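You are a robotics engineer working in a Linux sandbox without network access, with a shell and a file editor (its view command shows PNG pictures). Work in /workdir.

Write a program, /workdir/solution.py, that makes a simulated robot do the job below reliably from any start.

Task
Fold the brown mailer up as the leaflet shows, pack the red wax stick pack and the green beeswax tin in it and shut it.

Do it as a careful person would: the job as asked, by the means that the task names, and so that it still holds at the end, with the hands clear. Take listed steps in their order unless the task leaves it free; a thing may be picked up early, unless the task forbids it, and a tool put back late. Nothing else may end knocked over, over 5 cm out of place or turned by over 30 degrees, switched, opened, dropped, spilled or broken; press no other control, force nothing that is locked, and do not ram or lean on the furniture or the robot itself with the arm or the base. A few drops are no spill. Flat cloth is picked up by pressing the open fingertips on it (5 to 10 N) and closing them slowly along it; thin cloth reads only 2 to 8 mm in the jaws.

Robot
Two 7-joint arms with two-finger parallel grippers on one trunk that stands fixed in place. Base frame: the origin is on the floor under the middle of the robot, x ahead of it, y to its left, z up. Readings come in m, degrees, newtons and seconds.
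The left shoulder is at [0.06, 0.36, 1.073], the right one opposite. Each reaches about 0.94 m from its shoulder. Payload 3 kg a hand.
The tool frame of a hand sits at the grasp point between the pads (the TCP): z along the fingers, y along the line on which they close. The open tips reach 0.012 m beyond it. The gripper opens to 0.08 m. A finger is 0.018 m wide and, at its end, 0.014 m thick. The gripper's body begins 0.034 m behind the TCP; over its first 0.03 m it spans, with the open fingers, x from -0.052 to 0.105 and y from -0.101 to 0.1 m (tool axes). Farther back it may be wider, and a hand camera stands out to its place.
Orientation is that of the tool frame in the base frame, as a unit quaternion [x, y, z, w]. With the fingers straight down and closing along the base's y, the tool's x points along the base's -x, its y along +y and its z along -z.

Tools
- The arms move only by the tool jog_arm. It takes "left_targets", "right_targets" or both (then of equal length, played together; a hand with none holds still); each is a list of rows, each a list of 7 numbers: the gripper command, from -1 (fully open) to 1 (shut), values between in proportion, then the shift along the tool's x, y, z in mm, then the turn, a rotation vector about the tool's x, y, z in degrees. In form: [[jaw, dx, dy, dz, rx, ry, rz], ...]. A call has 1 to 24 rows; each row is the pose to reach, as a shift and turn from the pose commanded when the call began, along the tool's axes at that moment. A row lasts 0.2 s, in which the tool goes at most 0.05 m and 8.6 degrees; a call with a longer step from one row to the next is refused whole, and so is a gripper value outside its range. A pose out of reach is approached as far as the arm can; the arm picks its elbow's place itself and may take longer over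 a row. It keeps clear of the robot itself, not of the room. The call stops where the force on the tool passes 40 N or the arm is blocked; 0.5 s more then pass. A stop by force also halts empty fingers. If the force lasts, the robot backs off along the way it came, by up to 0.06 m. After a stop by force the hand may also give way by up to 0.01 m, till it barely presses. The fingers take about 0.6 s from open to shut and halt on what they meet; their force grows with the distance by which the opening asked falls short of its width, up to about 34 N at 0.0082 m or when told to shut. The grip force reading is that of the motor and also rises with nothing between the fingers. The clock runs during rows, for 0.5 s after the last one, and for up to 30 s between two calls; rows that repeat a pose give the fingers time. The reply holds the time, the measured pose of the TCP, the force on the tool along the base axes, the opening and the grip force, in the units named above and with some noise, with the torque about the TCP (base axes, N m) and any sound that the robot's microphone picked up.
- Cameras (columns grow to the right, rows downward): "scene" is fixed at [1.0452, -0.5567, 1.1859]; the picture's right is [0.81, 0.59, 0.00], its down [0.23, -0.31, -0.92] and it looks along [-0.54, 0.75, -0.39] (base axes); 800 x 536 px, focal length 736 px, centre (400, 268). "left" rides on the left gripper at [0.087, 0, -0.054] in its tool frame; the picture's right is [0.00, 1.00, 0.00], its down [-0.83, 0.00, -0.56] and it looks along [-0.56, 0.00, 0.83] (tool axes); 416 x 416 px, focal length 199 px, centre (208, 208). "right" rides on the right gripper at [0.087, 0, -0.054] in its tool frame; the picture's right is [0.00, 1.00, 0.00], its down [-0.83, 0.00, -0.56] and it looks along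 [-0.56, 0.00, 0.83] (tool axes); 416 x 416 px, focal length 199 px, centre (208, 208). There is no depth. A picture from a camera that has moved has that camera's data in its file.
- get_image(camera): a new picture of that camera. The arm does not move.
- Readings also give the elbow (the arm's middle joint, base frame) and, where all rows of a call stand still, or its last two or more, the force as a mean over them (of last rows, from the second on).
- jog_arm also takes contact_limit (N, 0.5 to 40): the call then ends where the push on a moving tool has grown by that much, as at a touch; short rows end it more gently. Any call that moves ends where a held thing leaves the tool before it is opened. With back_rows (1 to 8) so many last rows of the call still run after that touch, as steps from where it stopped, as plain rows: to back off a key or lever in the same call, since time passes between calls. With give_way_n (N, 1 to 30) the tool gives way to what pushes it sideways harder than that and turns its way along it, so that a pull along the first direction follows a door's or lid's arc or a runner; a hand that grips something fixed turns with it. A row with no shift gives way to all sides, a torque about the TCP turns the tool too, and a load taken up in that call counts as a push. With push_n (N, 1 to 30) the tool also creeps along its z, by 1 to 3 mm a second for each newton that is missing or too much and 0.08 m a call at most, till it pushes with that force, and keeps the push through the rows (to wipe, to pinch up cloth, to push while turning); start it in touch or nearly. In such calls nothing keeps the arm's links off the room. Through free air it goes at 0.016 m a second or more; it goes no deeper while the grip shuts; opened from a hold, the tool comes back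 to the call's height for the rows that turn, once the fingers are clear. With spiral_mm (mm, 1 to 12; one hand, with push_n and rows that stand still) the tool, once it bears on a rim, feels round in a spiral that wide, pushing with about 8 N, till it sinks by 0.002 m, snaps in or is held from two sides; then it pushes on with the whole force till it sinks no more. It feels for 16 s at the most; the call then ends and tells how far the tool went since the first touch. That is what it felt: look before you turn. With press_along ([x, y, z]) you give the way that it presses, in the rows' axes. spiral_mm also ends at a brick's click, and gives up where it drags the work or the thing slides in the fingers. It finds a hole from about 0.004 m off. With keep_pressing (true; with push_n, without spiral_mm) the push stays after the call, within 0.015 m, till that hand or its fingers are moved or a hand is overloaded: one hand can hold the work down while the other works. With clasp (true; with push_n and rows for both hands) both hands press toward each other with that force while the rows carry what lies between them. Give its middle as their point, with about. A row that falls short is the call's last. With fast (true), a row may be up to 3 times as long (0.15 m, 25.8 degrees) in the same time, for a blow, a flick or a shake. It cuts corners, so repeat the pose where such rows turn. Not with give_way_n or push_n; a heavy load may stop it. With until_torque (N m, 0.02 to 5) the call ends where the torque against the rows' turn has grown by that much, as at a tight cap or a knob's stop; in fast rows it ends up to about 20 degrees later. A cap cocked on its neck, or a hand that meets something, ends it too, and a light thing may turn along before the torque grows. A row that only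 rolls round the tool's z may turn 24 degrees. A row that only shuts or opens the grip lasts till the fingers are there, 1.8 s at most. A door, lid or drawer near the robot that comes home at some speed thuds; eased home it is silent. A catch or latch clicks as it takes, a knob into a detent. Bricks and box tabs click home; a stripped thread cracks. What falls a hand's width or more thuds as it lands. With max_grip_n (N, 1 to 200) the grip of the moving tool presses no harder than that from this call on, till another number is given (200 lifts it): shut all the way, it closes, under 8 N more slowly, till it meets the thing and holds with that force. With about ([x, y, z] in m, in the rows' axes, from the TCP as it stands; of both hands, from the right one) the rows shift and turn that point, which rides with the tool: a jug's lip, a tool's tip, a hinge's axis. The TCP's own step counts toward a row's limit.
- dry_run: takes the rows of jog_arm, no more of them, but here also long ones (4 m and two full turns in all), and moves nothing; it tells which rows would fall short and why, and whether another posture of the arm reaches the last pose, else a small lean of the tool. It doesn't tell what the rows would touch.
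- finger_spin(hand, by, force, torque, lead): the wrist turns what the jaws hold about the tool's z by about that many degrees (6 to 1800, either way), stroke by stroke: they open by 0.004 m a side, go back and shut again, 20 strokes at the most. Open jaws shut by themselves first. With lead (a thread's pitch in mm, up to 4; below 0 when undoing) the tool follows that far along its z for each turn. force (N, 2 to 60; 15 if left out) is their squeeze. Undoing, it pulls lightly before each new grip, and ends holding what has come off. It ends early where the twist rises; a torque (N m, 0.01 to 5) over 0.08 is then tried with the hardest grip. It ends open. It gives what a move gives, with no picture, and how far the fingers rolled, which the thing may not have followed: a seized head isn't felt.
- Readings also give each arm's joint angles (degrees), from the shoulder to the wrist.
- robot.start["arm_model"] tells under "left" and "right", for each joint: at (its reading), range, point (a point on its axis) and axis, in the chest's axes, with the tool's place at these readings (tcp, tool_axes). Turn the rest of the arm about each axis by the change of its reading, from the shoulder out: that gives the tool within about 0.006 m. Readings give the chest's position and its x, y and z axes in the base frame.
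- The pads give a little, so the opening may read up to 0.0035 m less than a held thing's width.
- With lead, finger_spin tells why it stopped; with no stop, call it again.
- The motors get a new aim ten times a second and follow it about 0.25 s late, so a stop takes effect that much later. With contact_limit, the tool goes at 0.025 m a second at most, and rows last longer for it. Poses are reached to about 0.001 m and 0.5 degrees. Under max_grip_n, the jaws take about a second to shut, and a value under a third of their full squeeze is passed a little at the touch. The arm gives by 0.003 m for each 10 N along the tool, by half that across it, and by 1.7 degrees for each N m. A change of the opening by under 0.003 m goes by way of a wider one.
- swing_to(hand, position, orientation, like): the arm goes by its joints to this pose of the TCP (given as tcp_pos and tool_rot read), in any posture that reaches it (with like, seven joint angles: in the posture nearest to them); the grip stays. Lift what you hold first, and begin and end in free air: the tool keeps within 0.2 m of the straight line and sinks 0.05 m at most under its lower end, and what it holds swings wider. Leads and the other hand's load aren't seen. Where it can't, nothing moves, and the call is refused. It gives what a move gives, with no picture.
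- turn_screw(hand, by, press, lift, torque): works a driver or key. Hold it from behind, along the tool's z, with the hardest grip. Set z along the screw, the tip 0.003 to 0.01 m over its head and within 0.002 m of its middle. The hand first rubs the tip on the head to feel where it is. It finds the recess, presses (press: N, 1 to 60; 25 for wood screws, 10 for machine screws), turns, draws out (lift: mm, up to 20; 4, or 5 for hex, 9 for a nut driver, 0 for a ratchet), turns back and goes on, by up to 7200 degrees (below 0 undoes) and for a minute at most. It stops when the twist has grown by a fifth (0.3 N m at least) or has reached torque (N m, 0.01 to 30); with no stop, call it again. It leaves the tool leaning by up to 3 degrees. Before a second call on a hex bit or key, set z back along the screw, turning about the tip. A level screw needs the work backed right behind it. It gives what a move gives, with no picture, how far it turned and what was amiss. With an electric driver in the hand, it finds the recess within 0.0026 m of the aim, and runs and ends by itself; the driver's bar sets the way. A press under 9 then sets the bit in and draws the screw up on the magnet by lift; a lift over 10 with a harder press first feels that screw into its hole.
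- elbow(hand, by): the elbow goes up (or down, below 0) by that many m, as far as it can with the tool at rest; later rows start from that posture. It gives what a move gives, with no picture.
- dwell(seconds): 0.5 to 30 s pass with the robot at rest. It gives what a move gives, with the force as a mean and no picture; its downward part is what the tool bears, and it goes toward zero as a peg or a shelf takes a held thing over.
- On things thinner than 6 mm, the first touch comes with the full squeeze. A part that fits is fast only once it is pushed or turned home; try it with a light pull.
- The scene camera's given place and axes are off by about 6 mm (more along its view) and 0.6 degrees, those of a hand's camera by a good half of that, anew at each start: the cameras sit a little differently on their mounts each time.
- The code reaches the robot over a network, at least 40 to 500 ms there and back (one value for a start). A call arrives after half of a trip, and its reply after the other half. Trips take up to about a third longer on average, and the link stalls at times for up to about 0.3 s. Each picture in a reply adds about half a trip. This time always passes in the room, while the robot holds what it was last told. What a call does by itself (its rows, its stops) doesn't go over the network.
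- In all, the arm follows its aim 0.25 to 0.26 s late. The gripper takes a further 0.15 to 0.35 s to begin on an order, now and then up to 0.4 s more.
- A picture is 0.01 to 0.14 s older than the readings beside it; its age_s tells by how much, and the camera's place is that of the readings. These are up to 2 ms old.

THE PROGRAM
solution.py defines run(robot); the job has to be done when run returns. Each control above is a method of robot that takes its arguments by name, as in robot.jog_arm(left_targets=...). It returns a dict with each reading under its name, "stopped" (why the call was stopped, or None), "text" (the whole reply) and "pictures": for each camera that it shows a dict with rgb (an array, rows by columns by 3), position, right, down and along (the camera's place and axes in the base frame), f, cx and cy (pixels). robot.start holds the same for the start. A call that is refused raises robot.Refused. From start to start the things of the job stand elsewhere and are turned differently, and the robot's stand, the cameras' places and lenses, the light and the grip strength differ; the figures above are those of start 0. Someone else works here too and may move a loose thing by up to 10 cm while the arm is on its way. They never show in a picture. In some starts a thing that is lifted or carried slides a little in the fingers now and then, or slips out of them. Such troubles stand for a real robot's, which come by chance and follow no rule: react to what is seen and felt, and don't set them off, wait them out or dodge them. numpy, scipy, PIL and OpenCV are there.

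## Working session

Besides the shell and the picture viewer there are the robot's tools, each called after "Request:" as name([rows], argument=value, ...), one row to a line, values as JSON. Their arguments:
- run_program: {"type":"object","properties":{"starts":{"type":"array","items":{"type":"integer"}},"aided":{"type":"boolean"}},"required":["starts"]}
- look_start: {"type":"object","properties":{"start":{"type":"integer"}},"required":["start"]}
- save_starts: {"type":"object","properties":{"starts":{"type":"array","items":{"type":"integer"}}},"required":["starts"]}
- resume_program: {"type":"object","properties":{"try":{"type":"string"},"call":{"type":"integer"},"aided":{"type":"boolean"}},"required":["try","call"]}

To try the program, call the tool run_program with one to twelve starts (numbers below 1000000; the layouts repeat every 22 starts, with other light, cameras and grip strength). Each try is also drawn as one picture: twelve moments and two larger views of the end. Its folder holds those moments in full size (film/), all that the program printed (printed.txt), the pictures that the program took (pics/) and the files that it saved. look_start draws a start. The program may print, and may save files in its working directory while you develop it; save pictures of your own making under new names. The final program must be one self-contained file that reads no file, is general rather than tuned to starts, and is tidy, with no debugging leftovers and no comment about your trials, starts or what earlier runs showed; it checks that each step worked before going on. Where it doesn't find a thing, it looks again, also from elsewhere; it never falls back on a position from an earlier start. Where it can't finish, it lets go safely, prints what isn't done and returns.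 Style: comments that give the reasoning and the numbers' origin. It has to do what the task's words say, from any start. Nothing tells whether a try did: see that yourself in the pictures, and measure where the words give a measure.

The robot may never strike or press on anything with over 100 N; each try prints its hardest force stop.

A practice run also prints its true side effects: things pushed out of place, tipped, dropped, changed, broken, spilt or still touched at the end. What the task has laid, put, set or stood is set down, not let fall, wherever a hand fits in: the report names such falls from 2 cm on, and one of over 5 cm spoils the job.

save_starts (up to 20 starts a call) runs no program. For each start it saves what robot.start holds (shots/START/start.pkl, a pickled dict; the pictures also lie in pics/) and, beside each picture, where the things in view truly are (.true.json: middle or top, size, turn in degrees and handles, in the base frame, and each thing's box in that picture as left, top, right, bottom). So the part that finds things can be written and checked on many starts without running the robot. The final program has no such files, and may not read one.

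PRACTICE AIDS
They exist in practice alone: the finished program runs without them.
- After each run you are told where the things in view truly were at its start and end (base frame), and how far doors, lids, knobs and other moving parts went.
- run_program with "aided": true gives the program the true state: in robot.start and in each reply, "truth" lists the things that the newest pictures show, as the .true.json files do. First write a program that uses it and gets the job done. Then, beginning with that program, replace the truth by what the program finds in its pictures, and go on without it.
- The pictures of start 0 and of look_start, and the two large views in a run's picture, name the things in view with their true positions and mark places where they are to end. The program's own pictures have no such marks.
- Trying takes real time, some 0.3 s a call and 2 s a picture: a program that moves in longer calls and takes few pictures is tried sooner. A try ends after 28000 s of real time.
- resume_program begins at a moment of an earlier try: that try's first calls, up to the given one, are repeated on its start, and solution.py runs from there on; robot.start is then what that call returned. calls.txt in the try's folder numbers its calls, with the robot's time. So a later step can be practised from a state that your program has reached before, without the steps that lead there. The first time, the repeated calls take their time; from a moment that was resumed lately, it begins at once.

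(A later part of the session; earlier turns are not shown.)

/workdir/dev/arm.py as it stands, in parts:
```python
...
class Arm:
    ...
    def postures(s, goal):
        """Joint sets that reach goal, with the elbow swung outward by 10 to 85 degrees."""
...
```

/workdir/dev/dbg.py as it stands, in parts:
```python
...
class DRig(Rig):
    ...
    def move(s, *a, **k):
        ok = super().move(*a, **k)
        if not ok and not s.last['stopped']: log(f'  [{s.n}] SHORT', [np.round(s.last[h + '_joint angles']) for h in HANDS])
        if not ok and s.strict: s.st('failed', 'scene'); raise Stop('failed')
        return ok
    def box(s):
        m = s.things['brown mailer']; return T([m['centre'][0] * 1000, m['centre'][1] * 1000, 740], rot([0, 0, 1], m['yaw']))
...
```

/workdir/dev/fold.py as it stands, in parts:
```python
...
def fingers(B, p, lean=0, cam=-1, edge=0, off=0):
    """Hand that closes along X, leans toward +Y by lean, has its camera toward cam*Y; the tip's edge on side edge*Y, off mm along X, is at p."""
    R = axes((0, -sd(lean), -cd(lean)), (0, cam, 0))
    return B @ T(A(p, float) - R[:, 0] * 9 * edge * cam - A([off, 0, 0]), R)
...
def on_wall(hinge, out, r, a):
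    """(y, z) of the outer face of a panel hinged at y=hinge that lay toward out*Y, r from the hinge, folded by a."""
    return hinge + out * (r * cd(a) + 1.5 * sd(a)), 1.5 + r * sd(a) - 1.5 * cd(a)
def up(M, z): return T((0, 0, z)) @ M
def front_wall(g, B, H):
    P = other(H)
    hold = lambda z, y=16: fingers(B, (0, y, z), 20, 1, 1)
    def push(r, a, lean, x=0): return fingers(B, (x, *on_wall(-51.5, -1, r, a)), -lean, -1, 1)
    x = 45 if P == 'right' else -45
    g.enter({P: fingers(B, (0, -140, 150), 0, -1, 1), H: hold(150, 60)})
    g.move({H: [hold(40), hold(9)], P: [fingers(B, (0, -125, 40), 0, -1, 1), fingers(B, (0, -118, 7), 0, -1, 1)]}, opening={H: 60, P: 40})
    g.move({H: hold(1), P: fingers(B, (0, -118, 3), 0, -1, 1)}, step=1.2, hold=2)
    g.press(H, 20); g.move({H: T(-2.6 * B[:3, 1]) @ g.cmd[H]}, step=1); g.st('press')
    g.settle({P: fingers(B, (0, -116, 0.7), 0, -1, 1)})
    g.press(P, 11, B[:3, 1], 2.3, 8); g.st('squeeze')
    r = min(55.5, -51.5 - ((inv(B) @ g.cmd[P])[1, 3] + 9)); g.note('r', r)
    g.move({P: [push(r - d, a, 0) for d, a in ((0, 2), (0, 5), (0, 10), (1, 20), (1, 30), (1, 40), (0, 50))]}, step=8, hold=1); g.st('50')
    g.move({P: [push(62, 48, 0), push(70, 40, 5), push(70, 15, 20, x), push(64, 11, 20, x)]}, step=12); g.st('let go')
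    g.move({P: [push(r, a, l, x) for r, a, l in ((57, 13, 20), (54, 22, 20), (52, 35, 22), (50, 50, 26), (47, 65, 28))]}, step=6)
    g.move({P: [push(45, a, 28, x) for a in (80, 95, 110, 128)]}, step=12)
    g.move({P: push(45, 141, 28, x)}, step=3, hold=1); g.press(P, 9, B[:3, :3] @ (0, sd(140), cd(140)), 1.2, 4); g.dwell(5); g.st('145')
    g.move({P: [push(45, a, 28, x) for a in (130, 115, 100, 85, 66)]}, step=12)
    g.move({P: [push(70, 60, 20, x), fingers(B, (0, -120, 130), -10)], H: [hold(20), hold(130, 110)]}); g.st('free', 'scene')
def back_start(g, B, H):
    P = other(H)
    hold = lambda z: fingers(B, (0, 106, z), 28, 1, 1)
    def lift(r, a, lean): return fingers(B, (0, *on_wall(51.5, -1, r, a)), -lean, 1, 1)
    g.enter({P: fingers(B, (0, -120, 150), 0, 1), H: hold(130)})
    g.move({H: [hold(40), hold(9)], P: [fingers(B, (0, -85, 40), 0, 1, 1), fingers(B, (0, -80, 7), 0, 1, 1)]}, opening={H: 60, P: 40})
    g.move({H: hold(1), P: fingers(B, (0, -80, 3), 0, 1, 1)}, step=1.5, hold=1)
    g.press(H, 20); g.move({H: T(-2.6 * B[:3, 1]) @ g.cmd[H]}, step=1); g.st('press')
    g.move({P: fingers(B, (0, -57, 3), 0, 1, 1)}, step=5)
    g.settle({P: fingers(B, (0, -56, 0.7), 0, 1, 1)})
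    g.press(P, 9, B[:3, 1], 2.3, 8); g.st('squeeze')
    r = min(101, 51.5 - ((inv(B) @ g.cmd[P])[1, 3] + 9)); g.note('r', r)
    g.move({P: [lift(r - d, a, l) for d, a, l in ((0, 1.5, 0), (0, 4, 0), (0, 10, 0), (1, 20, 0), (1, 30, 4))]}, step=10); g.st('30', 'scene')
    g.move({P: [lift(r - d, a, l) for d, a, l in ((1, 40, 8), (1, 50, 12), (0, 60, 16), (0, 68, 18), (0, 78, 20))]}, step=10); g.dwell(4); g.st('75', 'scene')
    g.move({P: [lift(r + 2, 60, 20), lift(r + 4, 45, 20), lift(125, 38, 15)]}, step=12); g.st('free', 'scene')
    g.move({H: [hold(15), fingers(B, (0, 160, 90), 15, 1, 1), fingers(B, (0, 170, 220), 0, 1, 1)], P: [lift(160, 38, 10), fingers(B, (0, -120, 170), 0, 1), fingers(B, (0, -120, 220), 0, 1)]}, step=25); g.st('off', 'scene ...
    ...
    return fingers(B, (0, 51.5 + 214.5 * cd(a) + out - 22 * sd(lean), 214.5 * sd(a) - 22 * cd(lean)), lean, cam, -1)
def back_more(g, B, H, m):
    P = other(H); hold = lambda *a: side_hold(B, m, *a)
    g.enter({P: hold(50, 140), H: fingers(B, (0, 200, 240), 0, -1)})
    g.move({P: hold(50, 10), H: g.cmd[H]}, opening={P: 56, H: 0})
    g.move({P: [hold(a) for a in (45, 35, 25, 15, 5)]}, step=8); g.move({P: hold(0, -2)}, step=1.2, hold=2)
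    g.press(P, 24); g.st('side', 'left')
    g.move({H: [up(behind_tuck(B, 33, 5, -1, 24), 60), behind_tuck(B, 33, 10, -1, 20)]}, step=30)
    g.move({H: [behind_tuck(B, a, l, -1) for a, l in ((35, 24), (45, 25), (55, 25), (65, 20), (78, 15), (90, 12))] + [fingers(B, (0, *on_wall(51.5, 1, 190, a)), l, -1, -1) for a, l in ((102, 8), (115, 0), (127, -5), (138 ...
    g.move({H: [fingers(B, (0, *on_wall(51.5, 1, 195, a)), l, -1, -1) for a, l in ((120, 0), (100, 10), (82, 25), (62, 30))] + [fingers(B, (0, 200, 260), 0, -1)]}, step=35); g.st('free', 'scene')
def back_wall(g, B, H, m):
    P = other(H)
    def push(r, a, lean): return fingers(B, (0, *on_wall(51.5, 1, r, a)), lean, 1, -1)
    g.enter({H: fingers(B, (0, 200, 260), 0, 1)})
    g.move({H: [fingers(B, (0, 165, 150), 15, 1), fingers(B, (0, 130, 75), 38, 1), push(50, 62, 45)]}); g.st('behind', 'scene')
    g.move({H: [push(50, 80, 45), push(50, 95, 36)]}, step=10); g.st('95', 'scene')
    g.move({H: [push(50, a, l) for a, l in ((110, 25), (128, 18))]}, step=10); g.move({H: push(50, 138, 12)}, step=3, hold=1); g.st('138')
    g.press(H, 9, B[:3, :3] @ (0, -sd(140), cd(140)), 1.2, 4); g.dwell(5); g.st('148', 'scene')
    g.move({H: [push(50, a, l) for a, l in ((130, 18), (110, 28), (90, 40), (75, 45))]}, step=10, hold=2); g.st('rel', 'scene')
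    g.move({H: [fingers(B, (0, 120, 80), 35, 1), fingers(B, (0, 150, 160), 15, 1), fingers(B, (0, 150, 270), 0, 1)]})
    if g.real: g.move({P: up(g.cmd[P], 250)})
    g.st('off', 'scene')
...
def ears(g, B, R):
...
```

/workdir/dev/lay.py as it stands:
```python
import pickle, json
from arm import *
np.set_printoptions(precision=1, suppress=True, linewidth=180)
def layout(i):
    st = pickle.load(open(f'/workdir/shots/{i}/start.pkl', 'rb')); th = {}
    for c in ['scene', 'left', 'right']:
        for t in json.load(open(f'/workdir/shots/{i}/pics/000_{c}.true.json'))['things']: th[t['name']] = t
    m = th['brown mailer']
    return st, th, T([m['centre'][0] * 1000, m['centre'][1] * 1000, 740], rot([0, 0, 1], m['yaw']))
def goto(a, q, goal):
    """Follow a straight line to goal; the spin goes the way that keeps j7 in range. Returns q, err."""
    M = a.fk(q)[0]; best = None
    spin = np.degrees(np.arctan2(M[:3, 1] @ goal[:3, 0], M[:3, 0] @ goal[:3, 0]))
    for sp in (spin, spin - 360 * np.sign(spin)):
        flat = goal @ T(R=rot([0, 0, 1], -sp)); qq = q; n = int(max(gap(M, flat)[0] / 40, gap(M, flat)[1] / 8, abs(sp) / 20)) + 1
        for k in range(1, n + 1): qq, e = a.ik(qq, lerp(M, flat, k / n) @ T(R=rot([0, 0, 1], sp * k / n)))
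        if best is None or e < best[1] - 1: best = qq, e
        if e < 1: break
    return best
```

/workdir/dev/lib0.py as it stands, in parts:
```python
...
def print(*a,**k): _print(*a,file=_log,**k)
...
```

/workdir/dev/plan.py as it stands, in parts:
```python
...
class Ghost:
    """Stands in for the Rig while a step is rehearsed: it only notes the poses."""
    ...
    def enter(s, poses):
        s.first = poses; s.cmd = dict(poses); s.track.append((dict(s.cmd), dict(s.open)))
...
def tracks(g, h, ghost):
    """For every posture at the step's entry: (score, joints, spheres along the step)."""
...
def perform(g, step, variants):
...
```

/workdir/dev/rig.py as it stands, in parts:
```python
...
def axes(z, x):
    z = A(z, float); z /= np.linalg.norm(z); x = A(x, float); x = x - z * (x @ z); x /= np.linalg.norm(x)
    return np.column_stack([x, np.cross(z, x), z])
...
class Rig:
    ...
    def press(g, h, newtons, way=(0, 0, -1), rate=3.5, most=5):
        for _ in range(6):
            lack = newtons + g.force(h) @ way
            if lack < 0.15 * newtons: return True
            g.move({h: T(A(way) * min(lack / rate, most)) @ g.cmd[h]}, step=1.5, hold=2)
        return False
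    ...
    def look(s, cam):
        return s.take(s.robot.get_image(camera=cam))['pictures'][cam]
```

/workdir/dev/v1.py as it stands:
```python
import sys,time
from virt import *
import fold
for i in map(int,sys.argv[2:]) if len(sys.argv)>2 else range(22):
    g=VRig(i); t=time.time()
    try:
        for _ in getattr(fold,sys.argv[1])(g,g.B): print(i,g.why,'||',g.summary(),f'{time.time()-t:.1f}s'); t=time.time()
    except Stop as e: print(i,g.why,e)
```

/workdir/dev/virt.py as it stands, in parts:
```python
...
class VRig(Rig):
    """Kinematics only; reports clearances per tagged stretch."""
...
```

```bash
cd /workdir/dev; cat > /tmp/t1.py <<'E'
import sys; sys.path.insert(0,'/workdir/dev')
from virt import *
import fold, pickle
g=VRig(16)
st=pickle.load(open('model.pkl','rb'))
print(st['chest position'], g.start['chest position'])
for name,arms in (('shots',g.arm),('pkl',{h:Arm(st,h) for h in HANDS})):
    for B in (g.B, T((533,-45,740),rot([0,0,1],-43))):
        g.arm=arms
        for R in HANDS:
            gh=Ghost(g); fold.ears(gh,B,R)
            for h in HANDS:
                ps=g.arm[h].postures(gh.first[h]); 
                print(name,R,h,len(ps),[(round(t[0]),t[3]) for t in tracks(g,h,gh)])
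E
python3 /tmp/t1.py; cat ../runs/027_start16/printed.txt; cat ../runs/027_start16/log.txt
```

```text
[0.0, -0.0, 1.0729] [0.0, -0.0, 1.0729]
shots left left 0 []
shots left right 10 [(36, 'jump'), (-28, 'lim'), (43, 'jump'), (-25, 'lim'), (40, 'lim'), (-2, 'lim'), (12, 'lim'), (5, 'lim'), (27, 'jump'), (24, 'jump')]
shots right left 2 [(14, 'lim'), (14, 'lim')]
shots right right 11 [(50, ''), (22, 'lim'), (44, 'lim'), (38, 'lim'), (18, 'lim'), (18, 'lim'), (-5, 'lim'), (-5, 'lim'), (49, 'jump'), (-27, 'lim'), (49, 'jump')]
shots left left 0 []
shots left right 10 [(36, 'jump'), (-28, 'lim'), (43, 'jump'), (-25, 'lim'), (40, 'lim'), (-2, 'lim'), (12, 'lim'), (5, 'lim'), (27, 'jump'), (25, 'jump')]
shots right left 2 []
shots right right 11 [(50, ''), (22, 'lim'), (44, 'lim'), (38, 'lim'), (18, 'lim'), (18, 'lim'), (-5, 'lim'), (-5, 'lim'), (49, 'jump'), (-27, 'lim'), (49, 'jump')]
pkl left left 0 []
pkl left right 10 [(36, 'jump'), (-28, 'lim'), (43, 'jump'), (-25, 'lim'), (40, 'lim'), (-2, 'lim'), (12, 'lim'), (5, 'lim'), (27, 'jump'), (24, 'jump')]
pkl right left 2 [(14, 'lim'), (14, 'lim')]
pkl right right 11 [(50, ''), (22, 'lim'), (44, 'lim'), (38, 'lim'), (18, 'lim'), (18, 'lim'), (-5, 'lim'), (-5, 'lim'), (49, 'jump'), (-27, 'lim'), (49, 'jump')]
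pkl left left 0 []
pkl left right 10 [(36, 'jump'), (-28, 'lim'), (43, 'jump'), (-25, 'lim'), (40, 'lim'), (-2, 'lim'), (12, 'lim'), (5, 'lim'), (27, 'jump'), (25, 'jump')]
pkl right left 2 []
pkl right right 11 [(50, ''), (22, 'lim'), (44, 'lim'), (38, 'lim'), (18, 'lim'), (18, 'lim'), (-5, 'lim'), (-5, 'lim'), (49, 'jump'), (-27, 'lim'), (49, 'jump')]
out of reach
ears -999 none ['right']
```

View /workdir/pics/all.png

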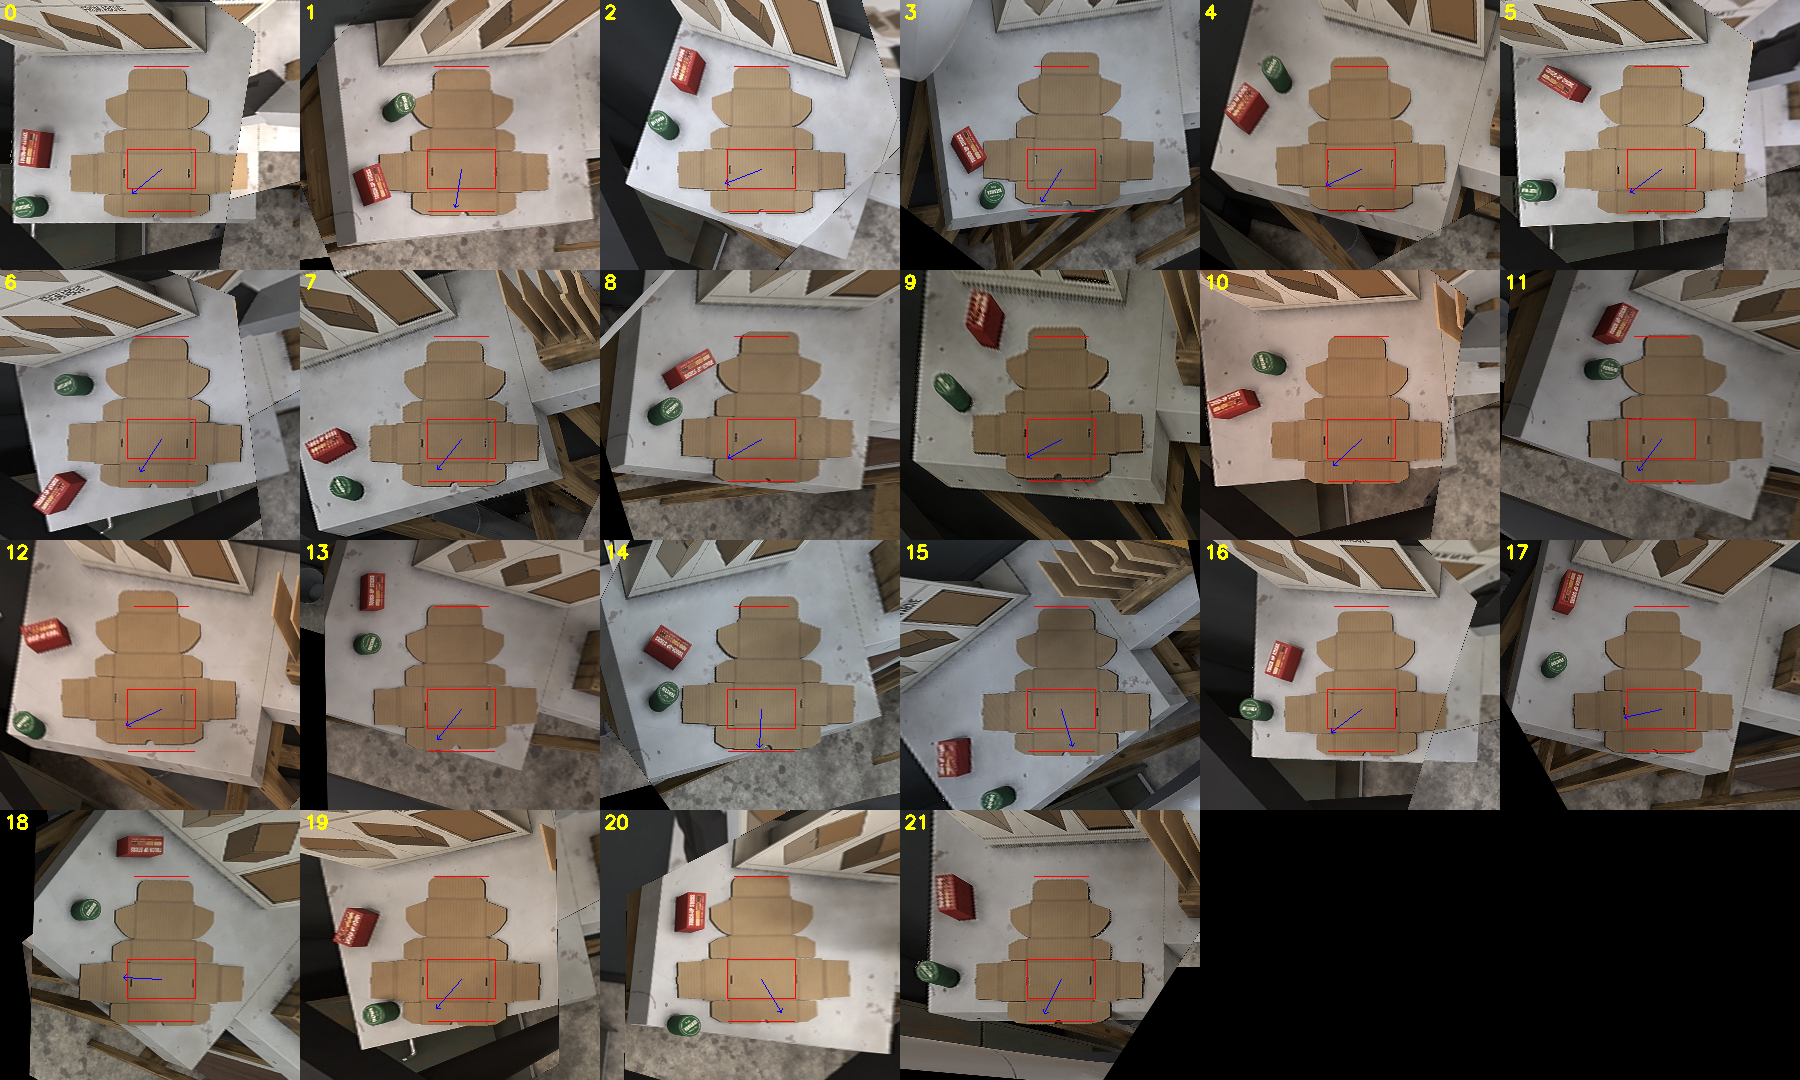

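```bash
cd /workdir; cat dev/viz.py; cat dev/M; ls runs; python3 -c "
import pickle,numpy as np
st=pickle.load(open('shots/16/start.pkl','rb'))
print(st.keys()); print(st['arm_model']['left'])"
```

```text
from lib0 import *
def proj(p,X):
    d=X-A(p['position']); z=d@A(p['along'])
    return np.stack([p['cx']+p['f']*(d@A(p['right']))/z,p['cy']+p['f']*(d@A(p['down']))/z],-1),z
def ortho(p,B,x0,x1,y0,y1,res,z=0.003):
    xs=np.arange(x0,x1,res); ys=np.arange(y1,y0,-res); X,Y=np.meshgrid(xs,ys)
    P=np.stack([X,Y,X*0+z],-1)@B[:3,:3].T+B[:3,3]; uv,zz=proj(p,P); uv[zz<0.01]=-10
    return cv2.remap(p['rgb'][...,::-1].copy(),uv[...,0].astype('f4')-.5,uv[...,1].astype('f4')-.5,cv2.INTER_CUBIC)
def truth(i):
    th={}
    for c in ['scene','left','right']:
        for t in json.load(open(f'/workdir/shots/{i}/pics/000_{c}.true.json'))['things']: th[t['name']]=t
    return th
def boxof(th):
    m=th['brown mailer']; return T([*m['centre'][:2],0.74],rot([0,0,1],m['yaw']))
#!/usr/bin/env python3
# M run cols scale names... : mosaic of a run's pictures into pics/v.png ; name may be n (index among pics, negative ok)
import sys,glob,cv2,numpy as np
run=sorted(glob.glob(f'/workdir/runs/{sys.argv[1]}*'))[-1]; cols=int(sys.argv[2]); sc=float(sys.argv[3]); fs=sorted(glob.glob(run+'/pics/*.png')); ims=[]
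for n in sys.argv[4:]:
    crop=None
    if ':' in n: n,c=n.split(':'); crop=list(map(int,c.split(',')))
    f=fs[int(n)] if n.startswith('-') else (glob.glob(f'{run}/pics/{n}*.png')+glob.glob(f'{run}/film/{n[1:]}*.png'))[0]
    im=cv2.imread(f)
    if crop: im=im[crop[1]:crop[3],crop[0]:crop[2]]
    im=cv2.resize(im,None,fx=sc,fy=sc,interpolation=cv2.INTER_CUBIC if sc>1 else cv2.INTER_AREA); cv2.putText(im,f.split('/')[-1][:-4],(4,16),0,.55,(0,255,255),2); ims.append(im)
h=max(i.shape[0] for i in ims); w=max(i.shape[1] for i in ims); ims=[np.pad(i,((0,h-i.shape[0]),(0,w-i.shape[1]),(0,0))) for i in ims]
while len(ims)%cols: ims.append(ims[0]*0)
cv2.imwrite('/workdir/pics/v.png',np.vstack([np.hstack(ims[i:i+cols]) for i in range(0,len(ims),cols)]))
003_start1
004_start1
005_start1
006_start1
007_start1
008_start1
009_start2
010_start2
011_start2
012_start2
013_start16
013_start19
014_start16
015_start16
016_start0
017_start16
018_start16
019_start16
020_start16
021_start16
022_start16
023_start16
024_start16
025_start16
026_start16
027_start16
dict_keys(['stopped', 'text', 't', 'left_tcp_pos', 'left_tool_rot', 'left_ft_force', 'left_moment', 'left_gripper_width', 'left_finger_force', 'left_joint angles', 'left_elbow', 'right_tcp_pos', 'right_tool_rot', 'right_ft_force', 'right_moment', 'right_gripper_width', 'right_finger_force', 'right_joint angles', 'right_elbow', 'chest position', 'chest axes', 'pictures', 'arm_model'])
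{'at': [8.61, -17.5, 7.51, 140.16, 2.68, 57.23, 14.32], 'range': [[-164.0, 164.0], [-99.0, 99.0], [-164.0, 164.0], [6.0, 174.0], [-164.0, 164.0], [-33.0, 179.0], [-209.0, 119.0]], 'point': [[0.06, 0.36, 0.0], [0.06, 0.36, 0.0], [-0.0339, 0.3742, 0.3014], [0.0416, 0.3519, 0.326], [0.3967, 0.2572, 0.1874], [0.3967, 0.2572, 0.1874], [0.482, 0.2354, 0.0804]], 'axis': [[0.0, 0.0, -1.0], [0.1496, 0.9887, 0.0], [0.2972, -0.045, -0.9537], [0.2717, 0.9616, 0.0393], [-0.8147, 0.208, 0.5413], [0.2474, 0.9689, 0.0], [0.0, 0.0, 1.0]], 'slides': [False, False, False, False, False, False, False], 'tcp': [0.4819, 0.2354, -0.0196], 'tool_axes': [[-1.0, 0.0, 0.0], [0.0, 1.0, 0.0], [0.0, 0.0, -1.0]]}
```

```bash
cd /workdir/dev; python3 v1.py walls | sed 's/||.*//' | awk '{printf "%s ", ($1!=p? "\n"$1":" : "|"); p=$1; $1=""; printf "%s",$0}' | sed "s/\['//g; s/'\]//g; s/front_wall/F/; s/back_start/B1/; s/back_more/B2/; s/back_wall/B3/; s/sw \[[^]]*\]//g; s/left/l/g; s/right/r/g" 
```

```text
|  F 32 L 50 R 42jump c 25  l|  B1 22 L 21lim R 50 c 17  l|  B2 -5 L 21lim R 4lim c -2  l', 1]|  B3 36 L 43lim R 50 c 72  l', 1]
1:  F -17 L 37lim R 10lim c -15  r|  B1 -24 L 50 R 50 c -27  r|  B2 -14 L 50 R -19lim c 86  r', -1]|  B3 -999 none r', -1] out of reach
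2:  F 32 L 50 R 50 c 25  l|  B1 35 L 50 R 38lim c 33  l|  B2 -999 none l', 1] out of reach
3:  F 31 L 50 R 49jump c 25  l|  B1 14 L 29lim R 50 c 9  l|  B2 28 L 30lim R 29lim c 24  l', 1]|  B3 36 L 50 R 50 c 72  l', 1]
4:  F 32 L 50 R 46jump c 25  l|  B1 34 L 43lim R 36lim c 30  l|  B2 -30 L -1lim R -15lim c -22  l', -1]|  B3 35 L 49lim R 50 c 26  l', -1]
5:  F 32 L 50 R 37jump c 25  l|  B1 21 L 19lim R 50 c 16  l|  B2 1 L 22lim R 6lim c 3  l', 1]|  B3 36 L 38lim R 50 c 72  l', 1]
6:  F 31 L 50 R 40jump c 25  l|  B1 8 L 25lim R 50 c 3  l|  B2 30 L 30room R 32lim c 29  l', 1]|  B3 36 L 46room R 50 c 72  l', 1]
7:  F 31 L 48lim R 46lim c 25  l|  B1 5 L 21lim R 50 c 1  l|  B2 -2 L -5lim R 50 c 16  l', 1]|  B3 36 L 38lim R 50 c 72  l', 1]
8:  F 32 L 50 R 44jump c 25  l|  B1 27 L 37lim R 50 c 19  l|  B2 -19 L 11lim R 20lim c -17  l', 1]|  B3 36 L 42lim R 50 c 60  l', 1]
9:  F 32 L 50 R 50 c 25  l|  B1 23 L 31lim R 50 c 16  l|  B2 -24 L 15lim R 20lim c -21  l', 1]|  B3 36 L 44lim R 50 c 58  l', 1]
10:  F 31 L 50 R 38jump c 25  l|  B1 25 L 26lim R 50 c 19  l|  B2 14 L 18lim R 30lim c 12  l', 1]|  B3 36 L 50 R 50 c 72  l', 1]
11:  F 16 L 50 R 13lim c 18  l|  B1 10 L 26lim R 18lim c 8  l|  B2 33 L 32lim R 50 c 41  l', 1]|  B3 36 L 50 R 50 c 72  l', 1]
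12:  F 32 L 50 R 50 c 25  l|  B1 34 L 42lim R 46lim c 28  l|  B2 -27 L 1lim R 4lim c -20  l', 1]|  B3 36 L 48lim R 50 c 61  l', 1]
13:  F 6 L 50 R 4lim c 16  l|  B1 7 L 25lim R 13lim c 6  l|  B2 33 L 34lim R 50 c 41  l', 1]|  B3 36 L 50 R 50 c 72  l', 1]
14:  F 12 L 19lim R 41lim c 11  r|  B1 -7 L 50 R 10lim c -8  r|  B2 35 L 50 R 36lim c 81  r', -1]|  B3 37 L 50 R 50 c 72  r', -1]
15:  F 30 L 31jump R 50 c 25  r|  B1 17 L 50 R 37lim c 10  r|  B2 35 L 50 R 40lim c 41  r', -1]|  B3 37 L 50 R 50 c 72  r', -1]
16:  F 32 L 50 R 45lim c 25  l|  B1 33 L 29lim R 50 c 34  l|  B2 -2 L -1lim R 30lim c 5  l', 1]|  B3 36 L 50 R 50 c 72  l', 1]
17:  F -999 none l out of reach
18:  F 33 L 50 R 46lim c 25  l|  B1 -999 none l out of reach
19:  F 30 L 50 R 34jump c 25  l|  B1 13 L 24lim R 50 c 8  l|  B2 29 L 31lim R 34lim c 24  l', 1]|  B3 36 L 48lim R 50 c 72  l', 1]
20:  F 32 L 50 R 50 c 25  r|  B1 7 L 50 R 5lim c 7  r|  B2 17 L 23lim R 17room c 15  r', -1]|  B3 36 L 50 R 35room c 72  r', -1]
21:  F -999 none r out of reach
```

```bash
cd /workdir
cat >> dev/fold.py <<'E'
def drag(g, B, B2, h, cam):
    at = lambda F, z: fingers(F, (0, -8, z), 0, cam)
    g.enter({h: at(B, 130)})
    g.move({h: at(B, 9)}, opening=80, step=25); g.move({h: at(B, 2)}, step=1.2, hold=2)
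    g.press(h, 9); g.st('pressed')
    M = B2 @ inv(B) @ g.cmd[h]
    g.move({h: M}, step=4, turn=2, hold=1); g.st('dragged')
    g.move({h: [up(M, 8), at(B2, 130)]}, step=25)
E
cat > dev/exp.py <<'E'
from dbg import *
from fold import *
def run(robot):
    g=DRig(robot); g.look('scene'); B=g.B=g.box()
    B2=B@T((30,20,0),rot([0,0,1],-25))
    perform(g, drag, [(B,B2,h,-1) for h in HANDS[::-1]])
    g.move({'right':up(g.cmd['right'],120)})
    g.B=B2; g.st('after','scene'); B=g.B=g.box()
    perform(g, ears, [(B, h) for h in HANDS[::-1]])
E
```

```text
(no output)
```

Request:
resume_program(try="026_start16", call=74, aided=true)

```text
start 16: the program ran to its end; ended at 169 s after 9 calls; force stops 0; side effects: none; picture: runs/028_start16/film.png
truly, at the start (base frame, m): brown mailer middle [0.532, -0.045, 0.741], turned -43.0 degrees; red wax stick pack middle [0.471, 0.191, 0.748], turned 27.0 degrees; brown mailer inside top [0.534, -0.042, 0.743], turned -43.0 degrees; green beeswax tin middle [0.334, 0.148, 0.749], turned -48.0 degrees; brown mailer right front ear middle [0.556, -0.177, 0.741], turned to -0.0 degrees (shut 90.0, open 0.0); brown mailer front wall middle [0.476, -0.105, 0.741], turned to 0.0 degrees (shut 90.0, open 0.0); brown mailer right outer wall middle [0.619, -0.126, 0.741], turned to -0.0 degrees (shut 90.0, open 0.0); brown mailer right wall top middle [0.644, -0.149, 0.741], turned to -0.0 degrees (shut 90.0, open 0.0); brown mailer right inner wall middle [0.668, -0.171, 0.741], turned to -0.0 degrees (shut 90.0, open 0.0); brown mailer left lid wing middle [0.569, 0.142, 0.741], turned to 0.0 degrees (shut 90.0, open 0.0); brown mailer left back ear middle [0.507, 0.087, 0.741], turned to 0.0 degrees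 (shut 90.0, open 0.0); brown mailer right back ear middle [0.665, -0.059, 0.741], turned to 0.0 degrees (shut 90.0, open 0.0); mailer leaflet middle [0.778, 0.236, 0.887], turned -47.0 degrees; brown mailer left inner wall middle [0.395, 0.081, 0.741], turned to -0.0 degrees (shut 90.0, open 0.0); brown mailer left front ear middle [0.398, -0.032, 0.741], turned to -0.0 degrees (shut 90.0, open 0.0); brown mailer back wall middle [0.587, 0.015, 0.741], turned to -0.0 degrees (shut 90.0, open 0.0)
truly, at the end (base frame, m): brown mailer middle [0.548, -0.043, 0.741], turned -46.0 degrees; red wax stick pack middle [0.471, 0.191, 0.748], turned 27.0 degrees; brown mailer inside top [0.551, -0.041, 0.743], turned -46.0 degrees; green beeswax tin middle [0.334, 0.148, 0.749], turned -48.0 degrees; brown mailer tuck flap middle [0.611, 0.018, 0.926], turned to 1.3 degrees (shut 90.0, open 0.0); brown mailer lid middle [0.601, 0.008, 0.85], turned to 0.6 degrees (shut 90.0, open 0.0); brown mailer right lid wing middle [0.67, -0.063, 0.85], turned to 0.2 degrees (shut 90.0, open 0.0); brown mailer left lid wing middle [0.532, 0.079, 0.85], turned to 0.3 degrees (shut 90.0, open 0.0); brown mailer back wall middle [0.59, -0.003, 0.772], turned to 78.1 degrees (shut 90.0, open 0.0); brown mailer front wall middle [0.508, -0.082, 0.771], turned to 81.2 degrees (shut 90.0, open 0.0); brown mailer right back ear middle [0.665, -0.08, 0.77], turned to -1.0 degrees (shut 90.0, open 0.0); brown mailer right front ear middle [0.583, -0.16, 0.77], turned to -0.5 degrees (shut 90.0, open 0.0); brown mailer left back ear middle [0.515, 0.074, 0.77], turned to -1.0 degrees (shut 90.0, open 0.0); brown mailer left front ear middle [0.433, -0.005, 0.77], turned to -0.4 degrees (shut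 90.0, open 0.0); mailer leaflet middle [0.778, 0.236, 0.887], turned -47.0 degrees; brown mailer right outer wall middle [0.631, -0.129, 0.742], turned to 0.1 degrees (shut 90.0, open 0.0)
truly, parts that move: brown mailer right front ear turns from 90 (shut) to 0 (open) degrees: -0 at the start, -0.5 to -0 on the way, -0.5 at the end; brown mailer front wall turns from 90 (shut) to 0 (open) degrees: 0 at the start, 0 to 81.4 on the way, 81.2 at the end; brown mailer right outer wall turns from 90 (shut) to 0 (open) degrees: -0 at the start, -0 to 0.1 on the way, 0.1 at the end; brown mailer right wall top turns from 90 (shut) to 0 (open) degrees: -0 at the start, -0.6 to -0 on the way, -0.6 at the end; brown mailer right inner wall turns from 90 (shut) to 0 (open) degrees: -0 at the start, -0 to 0.6 on the way, 0.6 at the end; brown mailer left lid wing turns from 90 (shut) to 0 (open) degrees: 0 at the start, 0 to 0.3 on the way, 0.3 at the end; brown mailer left back ear turns from 90 (shut) to 0 (open) degrees: 0 at the start, -1.1 to 0 on the way, -1 at the end; brown mailer right back ear turns from 90 (shut) to 0 (open) degrees: 0 at the start, -1.1 to 0 on the way, -1 at the end
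out of reach
```

```bash
cd /workdir; dev/L 40
```

```text
== 028_start16 18:30:56
drag 35 L 50 R 50 c 27 sw [40] ['right', -1]
[5] 162s pressed l(0.9,151,271|-0,0,0) r(-0.5,-7.5,3.2|0,-3,8) B=82 F=81 box(0,0,1) 0 t0
[6] 166s dragged l(0.9,151,271|-1,-0,1) r(27,12,3.1|-3,-4,8) B=78 F=81 box(10,12,1) -3 t0
[9] 169s after l(-81,106,271|0,0,-1) r(1.4,-7.3,247|0,0,-0) B=78? F=81? box(-15,-16,1) 22 t0?
ears -999 none ['right']
```

```bash
cd /workdir
python3 - <<'E'
s=open('dev/fold.py').read()
s=s[:s.index('def drag(')]
s+='''def drag(g, B, B2, h, m):
    def at(F, r):
        y, z = on_wall(-51.5, -1, r, 82)
        return F @ T((25, y + 1.5, z), axes((0, sd(8), -cd(8)), (m, 0, 0)))
    g.enter({h: at(B, 130)})
    g.move({h: [at(B, 70), at(B, 36)]}, opening=36, step=25)
    g.move({h: g.cmd[h]}, opening=0, max_grip_n=20); g.st('pinched')
    g.move({h: [up(at(B, 36), 1.5), up(at(B2, 36), 1.5), at(B2, 36)]}, step=8, turn=3, hold=1); g.st('dragged', 'scene')
    g.move({h: g.cmd[h]}, opening=36)
    g.move({h: at(B2, 130)}, step=25)
'''
open('dev/fold.py','w').write(s)
E
cat > dev/exp.py <<'E'
from dbg import *
from fold import *
def run(robot):
    g=DRig(robot); g.look('scene'); B=g.B=g.box()
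    B2=B@T((30,20,0),rot([0,0,1],-25))
    perform(g, drag, [(B,B2,h,m) for h in HANDS[::-1] for m in (1,-1)])
    g.B=B2; g.st('after','right'); B=g.B=g.box()
    perform(g, ears, [(B, h) for h in HANDS[::-1]])
E
```

```text
(no output)
```

Request:
resume_program(try="026_start16", call=74, aided=true)

```text
start 16: the program ran to its end; ended at 212 s after 30 calls; force stops 0; side effects: none; picture: runs/029_start16/film.png
truly, at the start (base frame, m): brown mailer middle [0.532, -0.045, 0.741], turned -43.0 degrees; red wax stick pack middle [0.471, 0.191, 0.748], turned 27.0 degrees; brown mailer inside top [0.534, -0.042, 0.743], turned -43.0 degrees; green beeswax tin middle [0.334, 0.148, 0.749], turned -48.0 degrees; brown mailer right front ear middle [0.556, -0.177, 0.741], turned to -0.0 degrees (shut 90.0, open 0.0); brown mailer front wall middle [0.476, -0.105, 0.741], turned to 0.0 degrees (shut 90.0, open 0.0); brown mailer right outer wall middle [0.619, -0.126, 0.741], turned to -0.0 degrees (shut 90.0, open 0.0); brown mailer right wall top middle [0.644, -0.149, 0.741], turned to -0.0 degrees (shut 90.0, open 0.0); brown mailer right inner wall middle [0.668, -0.171, 0.741], turned to -0.0 degrees (shut 90.0, open 0.0); brown mailer left lid wing middle [0.569, 0.142, 0.741], turned to 0.0 degrees (shut 90.0, open 0.0); brown mailer left back ear middle [0.507, 0.087, 0.741], turned to 0.0 degrees (shut 90.0, open 0.0); brown mailer right back ear middle [0.665, -0.059, 0.741], turned to 0.0 degrees (shut 90.0, open 0.0); mailer leaflet middle [0.778, 0.236, 0.887], turned -47.0 degrees; brown mailer left inner wall middle [0.395, 0.081, 0.741], turned to -0.0 degrees (shut 90.0, open 0.0); brown mailer left front ear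 middle [0.398, -0.032, 0.741], turned to -0.0 degrees (shut 90.0, open 0.0); brown mailer back wall middle [0.587, 0.015, 0.741], turned to -0.0 degrees (shut 90.0, open 0.0)
truly, at the end (base frame, m): brown mailer middle [0.57, -0.049, 0.741], turned -68.0 degrees; red wax stick pack middle [0.471, 0.191, 0.748], turned 27.0 degrees; brown mailer inside top [0.574, -0.048, 0.743], turned -68.0 degrees; green beeswax tin middle [0.334, 0.148, 0.749], turned -48.0 degrees; brown mailer left lid wing middle [0.594, 0.067, 0.852], turned to 0.3 degrees (shut 90.0, open 0.0); brown mailer right lid wing middle [0.668, -0.117, 0.852], turned to 0.2 degrees (shut 90.0, open 0.0); brown mailer left inner wall middle [0.501, 0.123, 0.742], turned to -0.0 degrees (shut 90.0, open 0.0); brown mailer right inner wall middle [0.64, -0.222, 0.742], turned to 0.5 degrees (shut 90.0, open 0.0); brown mailer left wall top middle [0.513, 0.093, 0.742], turned to -0.0 degrees (shut 90.0, open 0.0); brown mailer right wall top middle [0.627, -0.191, 0.742], turned to -0.6 degrees (shut 90.0, open 0.0); brown mailer left front ear middle [0.504, 0.022, 0.773], turned to 74.3 degrees (shut 90.0, open 0.0); brown mailer right front ear middle [0.573, -0.147, 0.773], turned to 71.7 degrees (shut 90.0, open 0.0); brown mailer left back ear middle [0.568, 0.046, 0.773], turned to 79.0 degrees (shut 90.0, open 0.0); brown mailer right back ear middle [0.635, -0.12, 0.773], turned to 76.1 degrees (shut 90.0, open 0.0); brown mailer left outer wall middle [0.526, 0.061, 0.742], turned to 0.1 degrees (shut 90.0, open 0.0); brown mailer right outer wall middle [0.615, -0.16, 0.742], turned to 0.1 degrees (shut 90.0, open 0.0)
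truly, parts that move: brown mailer right front ear turns from 90 (shut) to 0 (open) degrees: -0 at the start, -0.5 to 125.2 on the way, 71.7 at the end; brown mailer front wall turns from 90 (shut) to 0 (open) degrees: 0 at the start, 0 to 88.2 on the way, 81.8 at the end; brown mailer right outer wall turns from 90 (shut) to 0 (open) degrees: -0 at the start, -0 to 0.1 on the way, 0.1 at the end; brown mailer right wall top turns from 90 (shut) to 0 (open) degrees: -0 at the start, -0.6 to -0 on the way, -0.6 at the end; brown mailer right inner wall turns from 90 (shut) to 0 (open) degrees: -0 at the start, -0 to 0.6 on the way, 0.5 at the end; brown mailer left lid wing turns from 90 (shut) to 0 (open) degrees: 0 at the start, 0 to 0.3 on the way, 0.3 at the end; brown mailer left back ear turns from 90 (shut) to 0 (open) degrees: 0 at the start, -1.1 to 136.7 on the way, 79 at the end; brown mailer right back ear turns from 90 (shut) to 0 (open) degrees: 0 at the start, -1.1 to 132.2 on the way, 76.1 at the end
```

```bash
cd /workdir; dev/L 40
```

```text
== 029_start16 18:35:34
drag 36 L 50 R 50 c 92 sw [40] ['right', 1]
[4] 161s pinched l(1.0,151,271|0,-0,-0) r(25,-56,37|-0,-0,0) B=81 F=82 box(1,1,2) 0 t0
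[6] 164s dragged l(1.0,151,271|0,-0,0) r(29,-42,38|-1,0,0) B=80? F=82? box(31,19,2) -25 t0?
[9] 167s after l(-81,106,271|0,0,-1) r(25,-70,129|1,0,-1) B=80? F=82? box(1,-0,1) 0 t0?
ears 5 L 1lim R 43jump c 78 sw [85, 40] ['right']
[13] 180s begun l(-183,-43,33|-4,-1,2) r(185,-43,34|6,-0,3) B=80? F=82 rfe=12 box(1,1,1) 0 t0
[15] 183s 90 l(-141,-7.3,32|-1,-1,-1) r(141,-8.2,32|0,1,0) B=80? F=88? rfe=87? box(-2,-5,1) 0 t0?
[18] 190s 135 l(-115,-21,32|-1,0,0) r(115,-21,33|0,1,1) B=80? F=85? rfe=125? box(-2,-9,1) -1 t0?
[20] 193s free l(-198,-17,75|-0,-1,-0) r(200,-17,75|-1,0,0) B=80? F=82 lfe=74? rfe=72? box(-2,-10,1) 0 t0?
[22] 198s begun l(-184,45,34|-6,-0,5) r(185,43,34|4,1,4) B=80? F=82? lbe=11 lfe=74 rbe=12 rfe=72 box(-0,-11,1) -1 t0
[24] 200s 90 l(-142,7.4,32|-0,-0,0) r(140,7.2,32|-0,-0,0) B=80? F=82? lbe=92? lfe=74? rbe=87? rfe=72? box(-3,-3,1) 0 t0?
[27] 207s 135 l(-114,20,32|-1,-1,0) r(114,21,31|1,0,0) B=86? F=82? lbe=137? lfe=74 rbe=132? rfe=72? box(-1,2,1) 1 t0?
[29] 210s free l(-199,17,76|-0,-0,-1) r(199,17,74|-0,1,0) B=86? F=82? lbe=79? lfe=74? rbe=76? rfe=72? box(-2,2,1) 0 t0?
```

```bash
cd /workdir; ls runs/029_start16/pics runs/029_start16/film; tail -5 runs/029_start16/calls.txt | cut -c1-150; dev/M 029 2 1.6 -1:150,100,650,450 -2:150,100,650,450
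```

```text
runs/029_start16/film:
00_153s.png
01_153s.png
02_153s.png
03_164s.png
04_164s.png
05_177s.png
06_190s.png
07_193s.png
08_200s.png
09_207s.png
10_210s.png
11_212s.png

runs/029_start16/pics:
100_scene.json
100_scene.png
101_scene.json
101_scene.png
107_scene.json
107_scene.png
110_right.json
110_right.png
117_scene.json
117_scene.png
120_scene.json
120_scene.png
122_scene.json
122_scene.png
126_scene.json
126_scene.png
129_scene.json
129_scene.png
131_scene.json
131_scene.png
100 207.0 s dwell
101 207.2 s get_image
102 209.8 s jog_arm
103 210.1 s get_image
104 211.7 s jog_arm
```

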